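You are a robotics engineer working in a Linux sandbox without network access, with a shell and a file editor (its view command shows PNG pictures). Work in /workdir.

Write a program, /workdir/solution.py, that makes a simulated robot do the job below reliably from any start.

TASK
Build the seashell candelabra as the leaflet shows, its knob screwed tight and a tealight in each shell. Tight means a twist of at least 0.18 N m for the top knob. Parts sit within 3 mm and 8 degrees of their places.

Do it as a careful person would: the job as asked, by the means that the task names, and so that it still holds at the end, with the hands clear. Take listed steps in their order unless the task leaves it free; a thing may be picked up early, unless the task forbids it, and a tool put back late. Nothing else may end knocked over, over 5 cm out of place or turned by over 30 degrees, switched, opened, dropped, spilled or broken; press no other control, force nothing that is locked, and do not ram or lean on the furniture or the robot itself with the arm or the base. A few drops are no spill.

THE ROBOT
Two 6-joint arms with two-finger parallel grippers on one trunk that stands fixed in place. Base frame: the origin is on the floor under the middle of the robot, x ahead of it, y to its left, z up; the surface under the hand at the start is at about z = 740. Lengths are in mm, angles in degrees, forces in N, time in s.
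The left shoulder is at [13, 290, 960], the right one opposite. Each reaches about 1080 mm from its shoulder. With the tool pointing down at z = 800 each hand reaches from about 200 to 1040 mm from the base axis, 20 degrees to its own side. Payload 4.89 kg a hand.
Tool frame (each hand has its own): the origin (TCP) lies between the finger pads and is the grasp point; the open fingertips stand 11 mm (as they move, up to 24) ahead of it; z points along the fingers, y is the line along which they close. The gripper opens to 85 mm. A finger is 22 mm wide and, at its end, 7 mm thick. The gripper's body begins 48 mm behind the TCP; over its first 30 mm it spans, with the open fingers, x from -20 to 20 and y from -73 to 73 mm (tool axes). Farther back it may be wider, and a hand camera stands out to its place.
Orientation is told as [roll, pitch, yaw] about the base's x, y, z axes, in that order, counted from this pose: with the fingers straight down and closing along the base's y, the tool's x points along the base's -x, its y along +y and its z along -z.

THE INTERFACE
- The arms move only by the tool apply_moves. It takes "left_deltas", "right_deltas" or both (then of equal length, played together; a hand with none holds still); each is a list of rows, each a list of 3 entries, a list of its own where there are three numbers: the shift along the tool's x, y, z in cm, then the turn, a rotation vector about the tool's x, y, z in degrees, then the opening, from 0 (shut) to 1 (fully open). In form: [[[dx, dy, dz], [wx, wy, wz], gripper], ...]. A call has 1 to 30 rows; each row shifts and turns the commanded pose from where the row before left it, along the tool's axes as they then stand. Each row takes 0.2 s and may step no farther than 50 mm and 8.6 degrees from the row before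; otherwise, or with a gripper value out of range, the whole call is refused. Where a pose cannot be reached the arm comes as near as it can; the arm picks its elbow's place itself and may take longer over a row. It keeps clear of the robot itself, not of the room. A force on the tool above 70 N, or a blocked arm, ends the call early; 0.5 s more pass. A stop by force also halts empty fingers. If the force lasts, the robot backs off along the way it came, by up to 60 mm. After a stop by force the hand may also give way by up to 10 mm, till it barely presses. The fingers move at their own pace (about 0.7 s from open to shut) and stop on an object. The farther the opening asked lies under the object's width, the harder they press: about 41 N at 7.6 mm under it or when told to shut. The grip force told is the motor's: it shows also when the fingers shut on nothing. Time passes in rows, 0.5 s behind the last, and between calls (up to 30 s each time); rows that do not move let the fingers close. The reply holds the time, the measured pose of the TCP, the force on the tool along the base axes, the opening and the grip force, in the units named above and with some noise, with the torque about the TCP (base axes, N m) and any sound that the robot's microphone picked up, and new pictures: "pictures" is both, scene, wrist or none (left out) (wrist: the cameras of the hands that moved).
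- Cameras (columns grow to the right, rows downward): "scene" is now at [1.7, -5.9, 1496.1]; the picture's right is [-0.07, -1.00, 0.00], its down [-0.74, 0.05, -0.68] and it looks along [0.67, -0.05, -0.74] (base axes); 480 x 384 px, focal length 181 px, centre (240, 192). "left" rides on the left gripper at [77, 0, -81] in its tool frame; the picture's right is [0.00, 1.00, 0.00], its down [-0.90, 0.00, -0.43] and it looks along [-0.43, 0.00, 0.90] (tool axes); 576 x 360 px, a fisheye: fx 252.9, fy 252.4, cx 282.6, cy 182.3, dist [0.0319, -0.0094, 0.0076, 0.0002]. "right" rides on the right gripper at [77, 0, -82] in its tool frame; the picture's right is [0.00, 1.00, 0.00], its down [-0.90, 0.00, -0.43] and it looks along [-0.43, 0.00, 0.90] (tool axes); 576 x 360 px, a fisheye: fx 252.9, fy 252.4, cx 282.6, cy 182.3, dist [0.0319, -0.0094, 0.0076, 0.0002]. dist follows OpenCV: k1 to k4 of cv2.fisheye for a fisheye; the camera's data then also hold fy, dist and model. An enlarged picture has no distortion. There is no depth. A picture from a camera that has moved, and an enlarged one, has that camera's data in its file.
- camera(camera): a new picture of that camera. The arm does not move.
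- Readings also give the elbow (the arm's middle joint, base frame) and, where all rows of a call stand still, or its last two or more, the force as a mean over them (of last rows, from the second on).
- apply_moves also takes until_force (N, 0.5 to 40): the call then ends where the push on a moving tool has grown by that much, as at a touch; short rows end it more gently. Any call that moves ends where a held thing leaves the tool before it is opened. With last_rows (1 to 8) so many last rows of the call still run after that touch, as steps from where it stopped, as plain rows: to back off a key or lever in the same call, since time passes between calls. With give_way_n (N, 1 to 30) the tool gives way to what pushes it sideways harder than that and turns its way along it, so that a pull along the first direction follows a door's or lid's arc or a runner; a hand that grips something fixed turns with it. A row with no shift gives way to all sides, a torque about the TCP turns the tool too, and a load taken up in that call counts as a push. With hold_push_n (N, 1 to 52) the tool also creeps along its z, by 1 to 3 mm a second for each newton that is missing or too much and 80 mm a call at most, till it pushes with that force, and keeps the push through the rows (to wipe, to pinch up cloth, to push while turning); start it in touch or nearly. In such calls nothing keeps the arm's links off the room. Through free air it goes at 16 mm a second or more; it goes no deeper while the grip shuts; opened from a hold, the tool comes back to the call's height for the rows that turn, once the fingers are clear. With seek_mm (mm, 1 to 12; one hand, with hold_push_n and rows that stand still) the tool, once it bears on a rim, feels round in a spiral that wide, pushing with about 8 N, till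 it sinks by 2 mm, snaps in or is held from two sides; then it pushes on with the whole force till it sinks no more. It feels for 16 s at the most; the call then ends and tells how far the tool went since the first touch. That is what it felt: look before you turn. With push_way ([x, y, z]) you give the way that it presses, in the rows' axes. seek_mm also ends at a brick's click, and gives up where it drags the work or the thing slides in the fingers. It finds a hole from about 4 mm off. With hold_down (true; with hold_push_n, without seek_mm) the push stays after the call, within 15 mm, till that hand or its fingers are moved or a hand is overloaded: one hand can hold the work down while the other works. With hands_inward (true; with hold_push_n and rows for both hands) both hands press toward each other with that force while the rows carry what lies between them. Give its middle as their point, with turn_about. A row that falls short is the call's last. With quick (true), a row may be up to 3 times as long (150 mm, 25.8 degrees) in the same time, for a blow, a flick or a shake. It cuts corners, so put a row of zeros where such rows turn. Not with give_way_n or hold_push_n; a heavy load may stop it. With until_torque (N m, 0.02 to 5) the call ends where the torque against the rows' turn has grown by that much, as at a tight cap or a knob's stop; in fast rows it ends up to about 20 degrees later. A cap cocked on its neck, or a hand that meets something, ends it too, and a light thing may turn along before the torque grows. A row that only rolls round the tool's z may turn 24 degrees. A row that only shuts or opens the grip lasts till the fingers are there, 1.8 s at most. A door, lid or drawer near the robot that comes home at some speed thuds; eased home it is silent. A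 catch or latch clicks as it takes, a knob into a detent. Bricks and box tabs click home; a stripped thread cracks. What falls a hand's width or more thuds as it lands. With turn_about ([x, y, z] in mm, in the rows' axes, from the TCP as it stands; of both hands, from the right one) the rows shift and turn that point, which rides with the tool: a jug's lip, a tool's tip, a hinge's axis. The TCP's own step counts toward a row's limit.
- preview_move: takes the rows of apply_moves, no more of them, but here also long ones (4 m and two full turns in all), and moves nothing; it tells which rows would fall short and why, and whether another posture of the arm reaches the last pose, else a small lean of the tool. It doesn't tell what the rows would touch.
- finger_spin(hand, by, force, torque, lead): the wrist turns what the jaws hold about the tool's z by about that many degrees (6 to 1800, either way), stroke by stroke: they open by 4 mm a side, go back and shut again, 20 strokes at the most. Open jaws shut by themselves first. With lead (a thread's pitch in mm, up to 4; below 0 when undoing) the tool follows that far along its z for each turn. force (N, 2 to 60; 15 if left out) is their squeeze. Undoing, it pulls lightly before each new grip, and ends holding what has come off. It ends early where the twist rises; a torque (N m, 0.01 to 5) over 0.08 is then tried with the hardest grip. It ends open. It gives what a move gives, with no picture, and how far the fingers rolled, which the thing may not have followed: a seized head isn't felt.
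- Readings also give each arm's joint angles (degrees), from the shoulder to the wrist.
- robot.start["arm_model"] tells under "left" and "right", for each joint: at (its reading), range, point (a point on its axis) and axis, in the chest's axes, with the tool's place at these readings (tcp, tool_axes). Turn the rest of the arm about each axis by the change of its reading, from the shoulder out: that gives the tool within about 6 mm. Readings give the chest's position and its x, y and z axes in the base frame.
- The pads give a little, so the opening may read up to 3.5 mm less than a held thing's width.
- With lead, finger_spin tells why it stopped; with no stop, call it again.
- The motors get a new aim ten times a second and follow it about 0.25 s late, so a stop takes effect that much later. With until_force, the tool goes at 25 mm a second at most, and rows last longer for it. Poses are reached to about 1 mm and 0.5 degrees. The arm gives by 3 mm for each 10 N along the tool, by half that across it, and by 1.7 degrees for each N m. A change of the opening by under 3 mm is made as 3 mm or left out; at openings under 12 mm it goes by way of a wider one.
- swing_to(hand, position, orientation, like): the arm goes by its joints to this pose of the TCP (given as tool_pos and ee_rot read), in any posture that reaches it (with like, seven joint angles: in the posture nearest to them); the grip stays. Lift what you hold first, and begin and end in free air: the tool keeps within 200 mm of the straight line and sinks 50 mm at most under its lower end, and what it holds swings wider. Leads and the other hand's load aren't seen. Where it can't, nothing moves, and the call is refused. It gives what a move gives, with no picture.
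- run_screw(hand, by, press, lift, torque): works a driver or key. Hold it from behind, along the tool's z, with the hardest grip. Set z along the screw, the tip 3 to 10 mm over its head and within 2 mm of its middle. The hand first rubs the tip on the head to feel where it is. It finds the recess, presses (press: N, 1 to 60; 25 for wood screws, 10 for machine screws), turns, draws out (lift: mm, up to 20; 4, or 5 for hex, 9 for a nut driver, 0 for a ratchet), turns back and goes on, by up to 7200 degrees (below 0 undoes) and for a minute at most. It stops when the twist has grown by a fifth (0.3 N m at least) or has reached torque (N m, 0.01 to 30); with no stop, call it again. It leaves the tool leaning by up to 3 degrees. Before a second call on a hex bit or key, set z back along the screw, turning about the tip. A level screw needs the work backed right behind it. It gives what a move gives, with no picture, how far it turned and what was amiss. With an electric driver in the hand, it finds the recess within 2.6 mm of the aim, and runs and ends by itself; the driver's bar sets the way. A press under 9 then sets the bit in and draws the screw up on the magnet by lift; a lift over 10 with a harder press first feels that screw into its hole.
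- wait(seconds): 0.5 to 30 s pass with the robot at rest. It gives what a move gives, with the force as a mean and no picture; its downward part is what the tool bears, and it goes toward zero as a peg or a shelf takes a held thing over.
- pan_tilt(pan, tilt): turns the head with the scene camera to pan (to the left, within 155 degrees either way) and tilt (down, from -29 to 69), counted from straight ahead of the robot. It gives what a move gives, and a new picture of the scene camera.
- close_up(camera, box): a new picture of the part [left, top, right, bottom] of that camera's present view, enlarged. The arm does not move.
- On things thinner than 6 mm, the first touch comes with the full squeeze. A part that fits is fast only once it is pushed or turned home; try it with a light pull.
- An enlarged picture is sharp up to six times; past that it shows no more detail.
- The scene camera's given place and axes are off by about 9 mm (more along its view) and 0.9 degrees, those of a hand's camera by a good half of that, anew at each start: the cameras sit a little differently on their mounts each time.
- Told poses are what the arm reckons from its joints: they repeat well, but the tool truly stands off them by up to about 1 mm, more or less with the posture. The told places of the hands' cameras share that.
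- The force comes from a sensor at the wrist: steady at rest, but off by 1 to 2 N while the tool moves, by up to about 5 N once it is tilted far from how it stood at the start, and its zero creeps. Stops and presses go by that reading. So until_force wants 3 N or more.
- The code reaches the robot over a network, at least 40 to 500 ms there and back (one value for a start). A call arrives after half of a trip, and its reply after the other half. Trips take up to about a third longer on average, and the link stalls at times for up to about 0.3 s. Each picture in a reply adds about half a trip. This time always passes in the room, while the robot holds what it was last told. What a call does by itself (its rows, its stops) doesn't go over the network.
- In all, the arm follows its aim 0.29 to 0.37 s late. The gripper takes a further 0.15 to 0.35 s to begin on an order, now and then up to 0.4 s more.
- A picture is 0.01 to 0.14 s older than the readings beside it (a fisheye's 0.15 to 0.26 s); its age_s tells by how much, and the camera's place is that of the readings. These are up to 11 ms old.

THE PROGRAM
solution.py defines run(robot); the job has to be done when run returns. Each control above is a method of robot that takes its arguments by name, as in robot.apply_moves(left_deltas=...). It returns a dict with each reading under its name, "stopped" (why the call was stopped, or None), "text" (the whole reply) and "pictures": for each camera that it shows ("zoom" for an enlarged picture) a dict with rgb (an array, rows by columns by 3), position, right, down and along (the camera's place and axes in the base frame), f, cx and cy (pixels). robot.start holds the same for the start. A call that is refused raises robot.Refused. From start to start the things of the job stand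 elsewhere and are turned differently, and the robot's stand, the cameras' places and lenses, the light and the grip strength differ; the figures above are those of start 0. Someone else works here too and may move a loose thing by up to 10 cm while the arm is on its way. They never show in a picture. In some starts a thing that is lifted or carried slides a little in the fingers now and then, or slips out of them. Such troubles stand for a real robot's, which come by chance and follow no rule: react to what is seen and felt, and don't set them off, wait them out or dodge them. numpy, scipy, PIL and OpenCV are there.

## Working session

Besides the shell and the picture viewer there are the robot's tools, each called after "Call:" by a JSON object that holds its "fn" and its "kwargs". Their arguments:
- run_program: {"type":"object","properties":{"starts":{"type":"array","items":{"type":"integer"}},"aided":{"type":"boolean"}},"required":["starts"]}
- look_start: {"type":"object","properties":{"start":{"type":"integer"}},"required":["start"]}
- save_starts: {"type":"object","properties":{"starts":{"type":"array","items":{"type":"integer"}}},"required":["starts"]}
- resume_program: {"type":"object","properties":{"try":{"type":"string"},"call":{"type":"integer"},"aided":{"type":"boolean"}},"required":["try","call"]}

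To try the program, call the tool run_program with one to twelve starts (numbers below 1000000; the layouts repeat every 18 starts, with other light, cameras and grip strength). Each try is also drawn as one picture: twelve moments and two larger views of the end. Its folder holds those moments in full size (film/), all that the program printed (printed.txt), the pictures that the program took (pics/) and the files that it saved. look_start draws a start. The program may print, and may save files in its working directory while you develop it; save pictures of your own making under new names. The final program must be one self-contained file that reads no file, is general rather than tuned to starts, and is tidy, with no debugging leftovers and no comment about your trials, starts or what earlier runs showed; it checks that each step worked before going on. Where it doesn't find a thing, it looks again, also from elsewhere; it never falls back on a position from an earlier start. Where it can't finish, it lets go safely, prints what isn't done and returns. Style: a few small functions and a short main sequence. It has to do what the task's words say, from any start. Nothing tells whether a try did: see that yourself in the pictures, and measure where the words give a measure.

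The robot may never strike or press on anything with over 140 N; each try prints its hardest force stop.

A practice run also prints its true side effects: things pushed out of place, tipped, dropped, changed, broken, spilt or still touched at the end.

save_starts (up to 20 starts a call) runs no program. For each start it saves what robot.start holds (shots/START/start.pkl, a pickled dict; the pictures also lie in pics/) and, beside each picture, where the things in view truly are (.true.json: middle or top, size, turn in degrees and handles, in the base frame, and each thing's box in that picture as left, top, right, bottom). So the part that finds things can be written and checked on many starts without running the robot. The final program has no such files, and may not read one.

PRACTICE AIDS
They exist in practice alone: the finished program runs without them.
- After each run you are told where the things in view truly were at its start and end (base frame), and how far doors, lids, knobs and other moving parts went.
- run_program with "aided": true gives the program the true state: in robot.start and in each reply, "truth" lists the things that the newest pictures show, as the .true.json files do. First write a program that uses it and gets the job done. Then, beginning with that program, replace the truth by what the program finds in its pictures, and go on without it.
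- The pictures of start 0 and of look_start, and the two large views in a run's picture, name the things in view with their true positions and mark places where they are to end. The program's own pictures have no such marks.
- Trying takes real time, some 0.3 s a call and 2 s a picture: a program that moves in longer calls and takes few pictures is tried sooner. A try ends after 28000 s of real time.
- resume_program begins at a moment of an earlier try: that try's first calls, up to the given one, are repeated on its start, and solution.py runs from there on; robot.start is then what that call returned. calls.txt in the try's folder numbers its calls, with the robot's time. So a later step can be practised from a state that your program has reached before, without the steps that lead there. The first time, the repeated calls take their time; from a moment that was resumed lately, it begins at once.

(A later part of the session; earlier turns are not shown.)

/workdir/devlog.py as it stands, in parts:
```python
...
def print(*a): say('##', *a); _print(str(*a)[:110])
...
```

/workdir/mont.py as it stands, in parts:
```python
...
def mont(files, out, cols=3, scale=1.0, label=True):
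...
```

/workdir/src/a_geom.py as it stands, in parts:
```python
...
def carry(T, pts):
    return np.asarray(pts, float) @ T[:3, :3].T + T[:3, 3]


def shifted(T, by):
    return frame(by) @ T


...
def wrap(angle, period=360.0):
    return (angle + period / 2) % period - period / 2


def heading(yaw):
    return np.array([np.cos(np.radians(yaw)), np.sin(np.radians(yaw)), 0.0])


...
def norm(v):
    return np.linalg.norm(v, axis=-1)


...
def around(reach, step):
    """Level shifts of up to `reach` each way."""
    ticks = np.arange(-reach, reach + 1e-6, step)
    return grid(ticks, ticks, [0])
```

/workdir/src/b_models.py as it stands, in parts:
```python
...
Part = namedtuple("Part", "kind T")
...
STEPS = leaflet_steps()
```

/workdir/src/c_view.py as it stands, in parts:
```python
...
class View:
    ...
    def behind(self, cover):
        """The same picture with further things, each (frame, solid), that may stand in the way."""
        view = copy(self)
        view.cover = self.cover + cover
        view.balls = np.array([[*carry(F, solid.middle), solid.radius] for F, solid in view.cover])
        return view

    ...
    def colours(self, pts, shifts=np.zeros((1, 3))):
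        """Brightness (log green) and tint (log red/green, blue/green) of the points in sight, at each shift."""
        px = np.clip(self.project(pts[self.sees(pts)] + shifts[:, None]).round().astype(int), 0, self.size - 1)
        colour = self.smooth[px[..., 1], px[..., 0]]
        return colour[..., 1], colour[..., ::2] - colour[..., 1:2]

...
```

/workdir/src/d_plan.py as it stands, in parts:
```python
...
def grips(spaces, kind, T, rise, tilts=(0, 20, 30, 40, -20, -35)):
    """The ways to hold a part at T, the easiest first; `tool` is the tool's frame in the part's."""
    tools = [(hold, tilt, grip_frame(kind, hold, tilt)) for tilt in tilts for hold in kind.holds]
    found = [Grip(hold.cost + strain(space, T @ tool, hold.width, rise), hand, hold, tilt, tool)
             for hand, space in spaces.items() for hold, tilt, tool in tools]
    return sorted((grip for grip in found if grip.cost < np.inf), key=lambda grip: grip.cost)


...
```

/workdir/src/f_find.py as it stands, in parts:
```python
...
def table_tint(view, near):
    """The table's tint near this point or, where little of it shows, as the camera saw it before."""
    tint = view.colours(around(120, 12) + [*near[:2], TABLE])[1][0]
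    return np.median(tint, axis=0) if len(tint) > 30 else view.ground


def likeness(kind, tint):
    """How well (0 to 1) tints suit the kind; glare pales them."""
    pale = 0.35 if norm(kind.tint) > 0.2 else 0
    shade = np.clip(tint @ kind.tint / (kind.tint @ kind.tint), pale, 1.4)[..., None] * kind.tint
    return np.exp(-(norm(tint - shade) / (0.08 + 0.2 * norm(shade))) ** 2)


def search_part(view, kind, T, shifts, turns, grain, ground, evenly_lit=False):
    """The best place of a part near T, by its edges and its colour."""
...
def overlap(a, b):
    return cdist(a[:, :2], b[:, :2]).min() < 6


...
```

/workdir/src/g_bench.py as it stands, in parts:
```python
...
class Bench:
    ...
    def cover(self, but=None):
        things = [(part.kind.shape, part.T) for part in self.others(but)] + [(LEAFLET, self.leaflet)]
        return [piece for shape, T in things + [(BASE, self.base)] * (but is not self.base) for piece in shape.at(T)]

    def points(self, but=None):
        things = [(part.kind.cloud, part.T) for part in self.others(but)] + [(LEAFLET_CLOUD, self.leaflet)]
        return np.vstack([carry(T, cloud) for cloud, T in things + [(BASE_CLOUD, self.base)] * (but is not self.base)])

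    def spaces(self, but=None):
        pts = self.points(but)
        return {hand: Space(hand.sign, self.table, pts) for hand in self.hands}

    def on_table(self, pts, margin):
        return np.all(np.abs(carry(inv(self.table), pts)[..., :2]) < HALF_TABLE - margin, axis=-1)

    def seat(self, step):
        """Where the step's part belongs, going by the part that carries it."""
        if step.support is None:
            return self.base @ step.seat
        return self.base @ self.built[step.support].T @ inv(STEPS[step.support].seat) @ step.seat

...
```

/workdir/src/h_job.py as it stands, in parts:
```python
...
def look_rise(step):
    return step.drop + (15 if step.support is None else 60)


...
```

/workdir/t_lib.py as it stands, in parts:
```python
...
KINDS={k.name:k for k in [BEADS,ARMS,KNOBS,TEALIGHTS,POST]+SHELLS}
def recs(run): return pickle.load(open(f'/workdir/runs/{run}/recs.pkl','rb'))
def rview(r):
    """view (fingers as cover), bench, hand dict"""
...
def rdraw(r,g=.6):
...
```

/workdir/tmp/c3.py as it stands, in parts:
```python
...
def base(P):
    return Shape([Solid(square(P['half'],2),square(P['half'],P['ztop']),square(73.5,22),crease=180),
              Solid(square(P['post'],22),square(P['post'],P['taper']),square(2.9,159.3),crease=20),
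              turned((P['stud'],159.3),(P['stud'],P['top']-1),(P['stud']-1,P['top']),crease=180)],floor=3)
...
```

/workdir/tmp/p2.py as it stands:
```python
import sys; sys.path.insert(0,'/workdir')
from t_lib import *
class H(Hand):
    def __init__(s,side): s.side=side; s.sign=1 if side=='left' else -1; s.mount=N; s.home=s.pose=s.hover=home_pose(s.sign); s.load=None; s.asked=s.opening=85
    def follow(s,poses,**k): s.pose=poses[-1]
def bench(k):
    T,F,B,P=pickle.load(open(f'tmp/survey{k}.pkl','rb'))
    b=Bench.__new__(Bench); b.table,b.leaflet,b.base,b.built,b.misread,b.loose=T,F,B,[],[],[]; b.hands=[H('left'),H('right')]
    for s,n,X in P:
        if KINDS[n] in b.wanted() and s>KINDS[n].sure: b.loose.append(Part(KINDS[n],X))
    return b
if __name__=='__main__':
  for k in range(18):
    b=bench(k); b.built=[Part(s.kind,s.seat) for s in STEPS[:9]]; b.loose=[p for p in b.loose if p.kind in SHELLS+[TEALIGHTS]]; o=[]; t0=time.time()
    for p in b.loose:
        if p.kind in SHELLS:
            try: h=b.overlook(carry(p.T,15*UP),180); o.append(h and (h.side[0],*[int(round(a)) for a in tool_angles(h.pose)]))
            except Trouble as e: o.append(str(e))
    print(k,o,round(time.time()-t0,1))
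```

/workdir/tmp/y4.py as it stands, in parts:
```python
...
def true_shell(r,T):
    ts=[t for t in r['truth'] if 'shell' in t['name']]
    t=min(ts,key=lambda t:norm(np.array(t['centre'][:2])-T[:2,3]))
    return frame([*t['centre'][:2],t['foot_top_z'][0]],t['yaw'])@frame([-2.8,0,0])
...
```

```bash
cd /workdir && (python3 tmp/p3.py $(for k in 0 1 2 3 4 5 6 7 8; do echo $k:1 $k:2 $k:3; done) > tmp/o1.txt & python3 tmp/p3.py $(for k in 9 10 11 12 13 14 15 16 17; do echo $k:1 $k:2 $k:3; done) > tmp/o2.txt; wait); cat tmp/o1.txt tmp/o2.txt | grep -E "FAIL|shift|SHIFT|c[0-9]"
```

```text
0:2 [685.  76.] FAIL 8 knob no knob can be reached 6s
1:3 [721.  34.] FAIL 1 arm its seat is out of reach 2s
7:2 [417.  25.] c11:12 W3/0s W2/0s 16s
10:1 [656.  -8.] c9:11 10s
10:2 [679. -14.] c9:11 10s
10:3 [723.  -6.] c9:11 10s
11:1 [715.  29.] c7:54 r7 W3/0s W4/0s 14s
11:2 [844. 111.] c7:54 r7 11s
11:3 [700.  36.] c5:54 r5 FAIL 7 arm no arm can be reached 6s
12:1 [767. -47.] FAIL 1 arm its seat is out of reach 2s
13:1 [844. -63.] FAIL 3 arm its seat is out of reach 3s
```

```bash
cd /workdir && cat > tmp/p4.py <<'E'
import sys; sys.path.insert(0,'/workdir'); sys.path.insert(0,'/workdir/tmp')
from p2 import *
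def moved(k,seed):
    b=bench(k); rng=np.random.default_rng(seed+k*100)
    for _ in range(200*bool(seed)):
        T=shifted(b.base,rng.uniform(60,100)*heading(rng.uniform(0,360)))
        if not overlap(carry(T,around(81,6)),b.points(b.base)) and b.on_table(carry(T,around(75,75)),5).all(): b.base=T; break
    return b
def near(b): return sorted((int(norm((carry(p.T,p.kind.cloud)-b.base[:3,3])[:,:2]).min()),p.kind.name) for p in b.loose)[:3]
if __name__=='__main__':
  for k,s,n in((1,3,1),(12,1,1),(13,1,3),(0,2,8),(11,3,7)):
    b=moved(k,s); print(k,s,b.base[:2,3],b.leaflet[:2,3],near(b)); b.built=[Part(x.kind,x.seat) for x in STEPS[:n]]; st=STEPS[n]
    print('   ',[len(grips(b.spaces(),st.kind,b.seat(st),look_rise(st)))],end=' '); b.loose=[]; print(len(grips(b.spaces(),st.kind,b.seat(st),look_rise(st))))
  for k in range(18): print(k,near(bench(k)))
E
python3 tmp/p4.py
```

```text
1 3 [720.93  33.89] [821.   2.] [(99, 'bead'), (115, 'knob'), (188, 'arm')]
    [4] 4
12 1 [766.93 -47.31] [914.   7.] [(156, 'knob'), (173, 'pink shell'), (245, 'bead')]
    [3] 3
13 1 [844.1  -62.68] [962. -18.] [(114, 'purple shell'), (181, 'orange shell'), (199, 'tealight')]
    [2] 2
0 2 [685.06  75.86] [ 962. -101.] [(91, 'knob'), (126, 'bead'), (143, 'bead')]
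    [243] 243
11 3 [699.93  36.04] [962.  -3.] [(103, 'arm'), (106, 'white shell'), (165, 'bead')]
    [76] 76
0 [(146, 'knob'), (148, 'arm'), (151, 'orange shell')]
1 [(139, 'tealight'), (141, 'white shell'), (147, 'knob')]
2 [(125, 'arm'), (134, 'tealight'), (150, 'orange shell')]
3 [(131, 'orange shell'), (147, 'knob'), (174, 'tealight')]
4 [(117, 'arm'), (127, 'purple shell'), (136, 'bead')]
5 [(128, 'bead'), (183, 'arm'), (184, 'purple shell')]
6 [(150, 'arm'), (154, 'tealight'), (187, 'purple shell')]
7 [(115, 'purple shell'), (188, 'bead'), (189, 'knob')]
8 [(114, 'purple shell'), (121, 'bead'), (124, 'knob')]
9 [(101, 'knob'), (143, 'arm'), (154, 'bead')]
10 [(134, 'pink shell'), (135, 'bead'), (149, 'knob')]
11 [(143, 'bead'), (155, 'purple shell'), (160, 'white shell')]
12 [(200, 'pink shell'), (206, 'purple shell'), (208, 'tealight')]
13 [(160, 'purple shell'), (162, 'tealight'), (179, 'arm')]
14 [(124, 'purple shell'), (136, 'tealight'), (147, 'knob')]
15 [(149, 'orange shell'), (158, 'arm'), (158, 'knob')]
16 [(121, 'arm'), (157, 'orange shell'), (169, 'purple shell')]
17 [(120, 'arm'), (123, 'white shell'), (158, 'tealight')]
```

```bash
cd /workdir && cat > tmp/y7.py <<'E'
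import sys; sys.path.insert(0,'/workdir'); sys.path.insert(0,'/workdir/tmp')
from y4 import *
ims=[]; d=np.abs(wrap(np.arange(0,360,4)))
for k in (0,3,6,7,8,10,11,12,13,14):
    for i,r in enumerate(recs(f'018_start{k}')):
        if r['tag']=='locate' and 'shell' in r['kind'] and r['reach']==12 and len(r['turns'])>50 and r['result'][0]>.25:
            v,b,h=rview(r); v=v.behind(b.cover(r['T'])); kind=KINDS[r['kind']]; P=true_shell(r,r['T']); g=table_tint(v,P[:3,3])
            found=[search_part(v,kind,P,around(6,1),[t],0.8,g) for t in range(0,360,4)]
            s=np.array([search_part(v,kind,F,around(1,.5),[0],0.5,g)[0] for _,F in found])
            tint=v.colours(carry(P,kind.spots))[1][0]-g
            if 'whi' in kind.name or s[d<=8].max()-s[d>14].max()<.08: print(k,i,kind.name[:4],f'{s[d<=8].max():.2f} false {s[d>14].max():.2f} like {likeness(kind,tint).mean():.2f}',np.median(tint,axis=0),g,v.ground)
            if 'whi' in kind.name: ims.append(rdraw(r))
mont(ims,'/workdir/tmp/a.png',3,.8)
E
python3 tmp/y7.py
```

```text
0 39 purp 0.70 false 0.62 like 0.84 [0.19 0.35] [ 0.07 -0.1 ] [ 0.07 -0.1 ]
0 51 pink 0.71 false 0.63 like 0.88 [0.33 0.08] [ 0.12 -0.15] [ 0.07 -0.1 ]
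0 56 whit 0.38 false 0.31 like 0.98 [ 0.03 -0.04] [ 0.06 -0.1 ] [ 0.07 -0.1 ]
3 59 whit 0.69 false 0.57 like 0.88 [-0.01  0.02] [ 0.05 -0.15] [ 0.01 -0.07]
6 54 whit 0.42 false 0.35 like 0.99 [ 0.03 -0.05] [ 0.04 -0.07] [ 0.01 -0.07]
8 55 whit 0.38 false 0.33 like 0.99 [ 0.03 -0.04] [ 0.07 -0.1 ] [ 0.07 -0.1 ]
10 56 whit 0.57 false 0.48 like 0.99 [ 0.03 -0.04] [ 0.09 -0.12] [ 0.09 -0.12]
12 56 whit 0.65 false 0.58 like 0.99 [ 0.02 -0.03] [ 0.06 -0.12] [ 0.06 -0.12]
12 58 whit 0.43 false 0.31 like 0.91 [ 0.03 -0.04] [ 0.07 -0.11] [ 0.07 -0.11]
13 60 whit 0.57 false 0.48 like 0.94 [ 0.03 -0.04] [ 0.12 -0.17] [ 0.08 -0.1 ]
```

View /workdir/tmp/a.png

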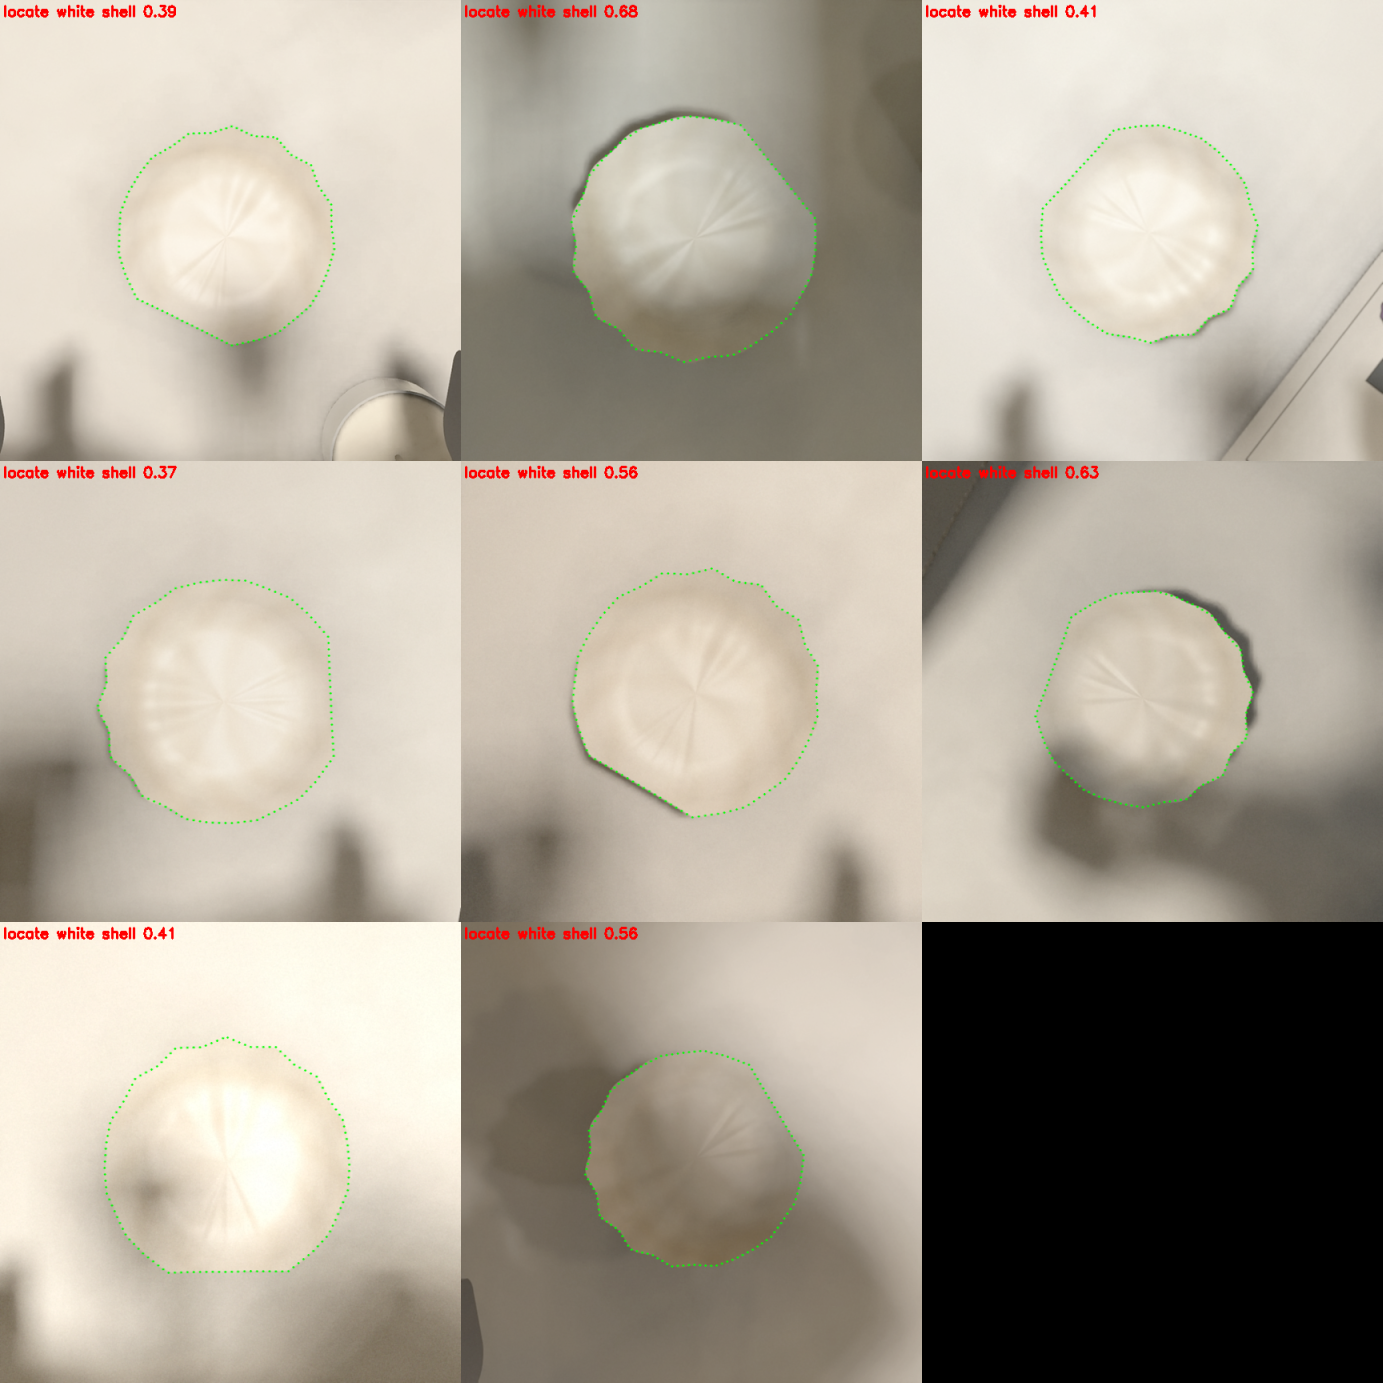

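```bash
cd /workdir && wc -l src/*.py && cat src/a_geom.py src/b_models.py
```

```text
  177 src/a_geom.py
  124 src/b_models.py
  149 src/c_view.py
  181 src/d_plan.py
   72 src/e_hand.py
  108 src/f_find.py
  170 src/g_bench.py
  322 src/h_job.py
 1303 total
from collections import namedtuple
from copy import copy

import cv2
import numpy as np
from scipy import ndimage
from scipy.spatial import ConvexHull
from scipy.spatial.distance import cdist
from scipy.spatial.transform import Rotation

# ---------------------------------------------------------------- frames (4 x 4, mm and degrees)

UP = np.array([0.0, 0.0, 1.0])


def frame(pos=(0, 0, 0), yaw=0.0, pitch=0.0, roll=0.0):
    cy, cp, cr = np.cos(np.radians([yaw, pitch, roll]))
    sy, sp, sr = np.sin(np.radians([yaw, pitch, roll]))
    return np.array([[cy * cp, cy * sp * sr - sy * cr, cy * sp * cr + sy * sr, pos[0]],
                     [sy * cp, sy * sp * sr + cy * cr, sy * sp * cr - cy * sr, pos[1]],
                     [-sp, cp * sr, cp * cr, pos[2]],
                     [0, 0, 0, 1.0]])


def nudge(v):
    """The frame of a shift v[:3] and a rotation vector v[3:]."""
    T = frame(v[:3])
    T[:3, :3] = cv2.Rodrigues(np.radians(np.asarray(v[3:], float)))[0]
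    return T


def inv(T):
    return np.linalg.inv(T)


def carry(T, pts):
    return np.asarray(pts, float) @ T[:3, :3].T + T[:3, 3]


def shifted(T, by):
    return frame(by) @ T


def yaw_of(T):
    return np.degrees(np.arctan2(T[1, 0], T[0, 0]))


def wrap(angle, period=360.0):
    return (angle + period / 2) % period - period / 2


def heading(yaw):
    return np.array([np.cos(np.radians(yaw)), np.sin(np.radians(yaw)), 0.0])


def tool_frame(pos, yaw=0.0, tilt=0.0):
    """Fingers down, then tilted so that they point along `yaw`, the camera trailing below."""
    return frame(pos, yaw, 180 - tilt)


def tool_angles(T):
    yaw = np.degrees(np.arctan2(-T[0, 1], T[1, 1]))
    return yaw, np.degrees(np.arctan2(T[:3, 2] @ heading(yaw), -T[2, 2]))


def first(items):
    return items[0]


def norm(v):
    return np.linalg.norm(v, axis=-1)


# ---------------------------------------------------------------- shapes

def ring(radius, z, x=0.0, n=36):
    a = np.arange(n) * 2 * np.pi / n
    return np.c_[x + radius * np.cos(a), radius * np.sin(a), np.full(n, z)]


def square(half, z):
    return np.array([[half, half, z], [-half, half, z], [-half, -half, z], [half, -half, z]])


class Solid:
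    """The convex hull of some points. Pictures show its contour, and creases of over `crease` degrees."""

    def __init__(self, *pts, drawn=True, crease=50):
        pts = np.vstack(pts).astype(float)
        hull = ConvexHull(pts)
        self.middle = (pts.min(axis=0) + pts.max(axis=0)) / 2
        self.radius = norm(pts - self.middle).max()
        self.planes = np.unique(hull.equations.round(5), axis=0)
        edges = [(*np.delete(s, k), i, j) for i, s in enumerate(hull.simplices)
                 for k, j in enumerate(hull.neighbors[i]) if j > i]
        a, b, i, j = np.array(edges).T
        bend = np.sum(hull.equations[i, :3] * hull.equations[j, :3], axis=1)
        keep = (bend < 0.9999) & drawn
        self.ends = np.stack([pts[a], pts[b]], axis=1)[keep]
        self.sides = np.stack([hull.equations[i], hull.equations[j]], axis=1)[keep]
        self.sharp = bend[keep] < np.cos(np.radians(crease))

    def moved(self, T):
        solid, back = copy(self), inv(T)
        solid.ends, solid.sides, solid.planes = carry(T, self.ends), self.sides @ back, self.planes @ back
        return solid

    def edges(self, eye):
        facing = self.sides @ np.append(eye, 1) > 0
        return self.ends[(facing[:, 0] != facing[:, 1]) | (facing[:, 0] & self.sharp)]

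    def hides(self, eye, pts, slack=0.1):
        """Which sight lines from the eye to the points pass through the solid."""
        start = self.planes @ np.append(eye, 1) + slack
        rate = (pts - eye) @ self.planes[:, :3].T + 1e-12
        t = -start / rate
        enter = np.where(rate < 0, t, 0).max(axis=1)
        leave = np.where(rate > 0, t, 1).min(axis=1)
        return np.maximum(enter, 0) < np.minimum(leave, 1)


def block(x, y, z, **kw):
    return Solid([[a, b, c] for a in x for b in y for c in z], **kw)


def turned(*profile, x=0.0, **kw):
    return Solid(*[ring(r, z, x) for r, z in profile], **kw)


def loop(pts):
    return np.stack([pts, np.roll(pts, -1, axis=0)], axis=1)


def spread(ends, spacing):
    """Evenly spaced points on line pieces, and the pieces' directions there."""
    along = ends[:, 1] - ends[:, 0]
    length = norm(along)
    total = np.cumsum(length)
    at = np.arange(spacing / 2, total[-1], spacing)
    k = np.searchsorted(total, at)
    return ends[k, 1] - along[k] * ((total[k] - at) / length[k])[:, None], along[k] / length[k, None]


class Shape:
    """Convex solids, and further lines that show on them. Edges under `floor` do not show."""

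    def __init__(self, solids, lines=(), floor=-1):
        self.solids, self.lines, self.floor = solids, list(lines), floor

    def at(self, T):
        return [(T, solid) for solid in self.solids]

    def outline(self, eye, spacing, floor):
        """Points and directions of the edges that an eye sees."""
        edges = [s.edges(eye) for s in self.solids]
        edges = [ends[ends[..., 2].max(axis=1) > max(floor, self.floor)] for ends in edges]
        pts, along = spread(np.vstack(edges + self.lines), spacing)
        seen = pts[:, 2] > self.floor
        for s in self.solids:
            seen[seen] = ~s.hides(eye, pts[seen])
        return pts[seen], along[seen]


def joined(shape, others):
    """The shape with others, each (shape, frame), fixed to it."""
    return Shape(shape.solids + [solid.moved(T) for other, T in others for solid in other.solids],
                 shape.lines + [carry(T, line) for other, T in others for line in other.lines], shape.floor)


def grid(*axes):
    return np.stack(np.meshgrid(*axes, indexing="ij"), axis=-1).reshape(-1, len(axes)).astype(float)


def around(reach, step):
    """Level shifts of up to `reach` each way."""
    ticks = np.arange(-reach, reach + 1e-6, step)
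    return grid(ticks, ticks, [0])


# ---------------------------------------------------------------- the hand's shape (tool frame)

def finger_tip(opening):
    return np.sqrt(57.15 ** 2 - (opening / 2 - 6.3) ** 2) - 33


def finger_shapes(opening):
    """The shape of the two pads, and solids for all that the fingers hide from the hand's camera."""
    tip, half, pads, seams, rest = finger_tip(opening), opening / 2, [], [], []
    profile = [(10.9, -37.5), (10.9, -4.6), (9.5, -1.4), (6.3, 0)]
    for s in (1, -1):
        pads.append(Solid([[e * x, s * (half + y), tip + z] for x, z in profile for e in (1, -1) for y in (0.1, 6.7)],
                          crease=180))
        seams.append(grid([10.9], [s * (half + 1.6)], [tip - 5, tip - 37])[None])
        rest.append(Solid(grid([-8, 8], s * (half + np.array([6.7, 13])), [tip - 5]),
                          grid([-15, 15], s * (half + np.array([9, 24])), [tip - 37]), drawn=False))
        rest.append(Solid(grid([-15, 15], s * (half + np.array([0, 32])), [tip - 37.5]),
                          grid([-20, 20], [s * 8, s * 73], [-70]), drawn=False))
    return Shape(pads, seams, floor=tip - 36), pads + rest + [block((-37, 37), (-37, 37), (-80, -52), drawn=False)]


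# ---------------------------------------------------------------- the parts (z = 0 is their underside)

TABLE = 740.0
PLATE_TOP, POST_TOP = 22, 173
BASE = Shape([Solid(square(74.8, 2), square(74.8, 20.4), square(73.5, PLATE_TOP), crease=180),
              Solid(square(4.95, PLATE_TOP), square(4.95, 154.9), square(2.9, 159.3), crease=20),
              turned((2.85, 159.3), (2.85, 171.6), (1.9, 172.6), crease=180)], floor=3)

BEAD = Shape([turned((12.7, 0), (13.9, 4.5), (14.3, 10), (13.9, 15.5), (12.7, 20))], [loop(ring(7.5, 19.95))])

HALF_ARM = 42.5
ARM = Shape([block((-57.5, -27.5), (-15, 15), (0, 15)), block((-28.5, 33.5), (-8, 8), (2, 14), crease=180),
             turned((13.5, 0), (13.5, 15), x=HALF_ARM),
             turned((3.5, 15), (3.5, 22), (2.5, 23), x=HALF_ARM, crease=180)],
            [loop(square(5.5, 15) - [HALF_ARM, 0, 0])])
PEG = Shape([turned((13.5, 0), (13.5, 15), x=HALF_ARM), ARM.solids[3]])

KNOB = Shape([turned((10.8, 0), (10.8, 12), crease=180),
              turned((11.6, 12), (14.6, 15.8), (14.6, 24), (11.7, 27.5), (7, 30.2), (1, 31), crease=180)])

HALF_RIM = np.array([[30.3, 0, 20], [28.2, 5.6, 18.1], [27.9, 11.5, 19.8], [23.9, 16, 18.2], [21, 21, 19.4],
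                     [15.9, 23.8, 18.4], [11.1, 26.9, 19.4], [5.6, 28.1, 18.7], [0, 28.5, 18.7], [-5.6, 28, 19.1],
                     [-10.7, 25.9, 18.6], [-15.7, 23.5, 19], [-19.7, 19.7, 18.8], [-24.2, 14, 19],
                     [-24.3, 10.1, 17.9], [-24.4, 4.9, 16.7], [-24.5, 0, 16.4]])
RIM = np.vstack([HALF_RIM, (HALF_RIM * [1, -1, 1])[-2:0:-1]])
SHELL = Shape([turned((11, 0), (11, 9), drawn=False), turned((14, 9), (24, 16), drawn=False)], [loop(RIM)])

TEALIGHT = Shape([turned((19, 0), (19, 14), drawn=False)], [loop(ring(*edge)) for edge in ((19.1, 0), (18.9, 16), (17.4, 14.5))])

HALF_TABLE = np.array([389, 553])
TABLE_TOP = Shape([], [loop(square(1, 0) * [*HALF_TABLE, 0])])
BOARD = np.array([[0, -214, 0], [0, 214, 0], [146, 214, 258], [146, -214, 258]], float)
LEAFLET = Shape([Solid(BOARD, BOARD + [1, 0, 0], BOARD * [1, 1, 0], drawn=False)], [loop(BOARD)])


def thinned(pts, spacing):
    return pts[np.unique(np.round(pts / spacing), axis=0, return_index=True)[1]]


BASE_CLOUD = np.vstack([around(75, 12.5) + PLATE_TOP * UP, grid([-5, 5], [-5, 5], np.arange(25, 160, 8)), ring(3, 173, n=4)])
LEAFLET_CLOUD = np.vstack([np.linspace(*BOARD[:2], 25) + up for up in np.linspace([-8, 0, 0], [140, 0, 266], 18)]) * [1, 1.03, 1]


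Hold = namedtuple("Hold", "x yaw width cost")


class Kind:
    """A kind of part: how it looks and how it is held.

    tint is its colour against the table's (log red/green, log blue/green), spots are where that shows, and
    a match of `sure` counts as seen. The jaws take it `level` above its underside, at one of the holds
    (a round part has only a width), and are told to shut to `squeeze`.
    """

    def __init__(self, name, shape, tint, spots, level, holds, squeeze=0, sure=0.5):
        self.name, self.shape, self.tint, self.spots = name, shape, np.array(tint), spots
        self.level, self.squeeze, self.sure, self.round = level, squeeze, sure, np.isscalar(holds)
        self.holds = [Hold(0, yaw, holds, 0) for yaw in range(0, 360, 15)] if self.round else holds
        ends = np.vstack([s.ends for s in shape.solids] + shape.lines)
        self.cloud = thinned(np.vstack([spread(ends, 2)[0], spots]), 6)


def both_ways(*holds):
    return [Hold(x, yaw + side, width, cost) for x, yaw, width, cost in holds for side in (0, 180)]


ARM_HOLDS = both_ways((-7, 0, 16, 0), (8, 0, 16, 1.5), (HALF_ARM, 20, 27, 50), (HALF_ARM, -20, 27, 50))
SHELL_HOLDS = both_ways((0, 0, 57, 0), (3, 90, 55, 2), *[(0, yaw, 57, abs(yaw) / 10) for yaw in (-40, -20, 20, 40)])
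SHELL_SPOTS = np.vstack([ring(12, 14, n=8), RIM * [0.82, 0.82, 0.92]])
WHITE = (0.04, -0.1)

BEADS = Kind("bead", BEAD, (-0.63, 0.02), ring(10.5, 20, n=16), 10, 29)
ARMS = Kind("arm", ARM, (0.2, -0.18), grid(np.arange(-30, 35, 8), [-4, 4], [14]), 9.5, ARM_HOLDS, sure=0.45)
KNOBS = Kind("knob", KNOB, (0.2, -0.8), np.vstack([ring(5, 30.5, n=6), ring(11, 28, n=12)]), 14, 29.6)
TEALIGHTS = Kind("tealight", TEALIGHT, WHITE, ring(11, 15, n=16), 15, 38, squeeze=35)
PEGS = Kind("arm", PEG, ARMS.tint, ring(9, 15, HALF_ARM, 12), 9.5, 27)
POST = Kind("base", BASE, WHITE, square(40, PLATE_TOP), 140, both_ways((0, 0, 10, 0), (0, 90, 10, 0)))
SHELLS = [Kind(f"{colour} shell", SHELL, tint, SHELL_SPOTS, 17, SHELL_HOLDS, squeeze=48, sure=sure)
          for colour, tint, sure in (("purple", (0.21, 0.36), 0.5), ("orange", (0.33, -0.51), 0.5),
                                     ("pink", (0.31, 0.04), 0.5), ("white", WHITE, 0.3))]


# ---------------------------------------------------------------- the leaflet's steps (in the base's frame)

Part = namedtuple("Part", "kind T")
Step = namedtuple("Step", "kind seat drop support")


def leaflet_steps():
    """Each part with its seat, how far it slides down into it, and the earlier step that carries it."""
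    stack, shells, lights = [], [], []
    for i, shell in enumerate(SHELLS):
        foot = frame([0, 0, PLATE_TOP + 35 * i], 180 + 90 * i)
        stack += [Step(BEADS, foot, POST_TOP - foot[2, 3], None),
                  Step(ARMS, foot @ frame([HALF_ARM, 0, 20]), POST_TOP - foot[2, 3] - 20, None)]
        shells.append(Step(shell, foot @ frame([2 * HALF_ARM, 0, 35]), 8, 2 * i + 1))
        lights.append(Step(TEALIGHTS, foot @ frame([2 * HALF_ARM, 0, 48]), 7, 9 + i))
    return stack + [Step(KNOBS, frame([0, 0, PLATE_TOP + 140]), POST_TOP - PLATE_TOP - 140, None)] + shells + lights


STEPS = leaflet_steps()
```

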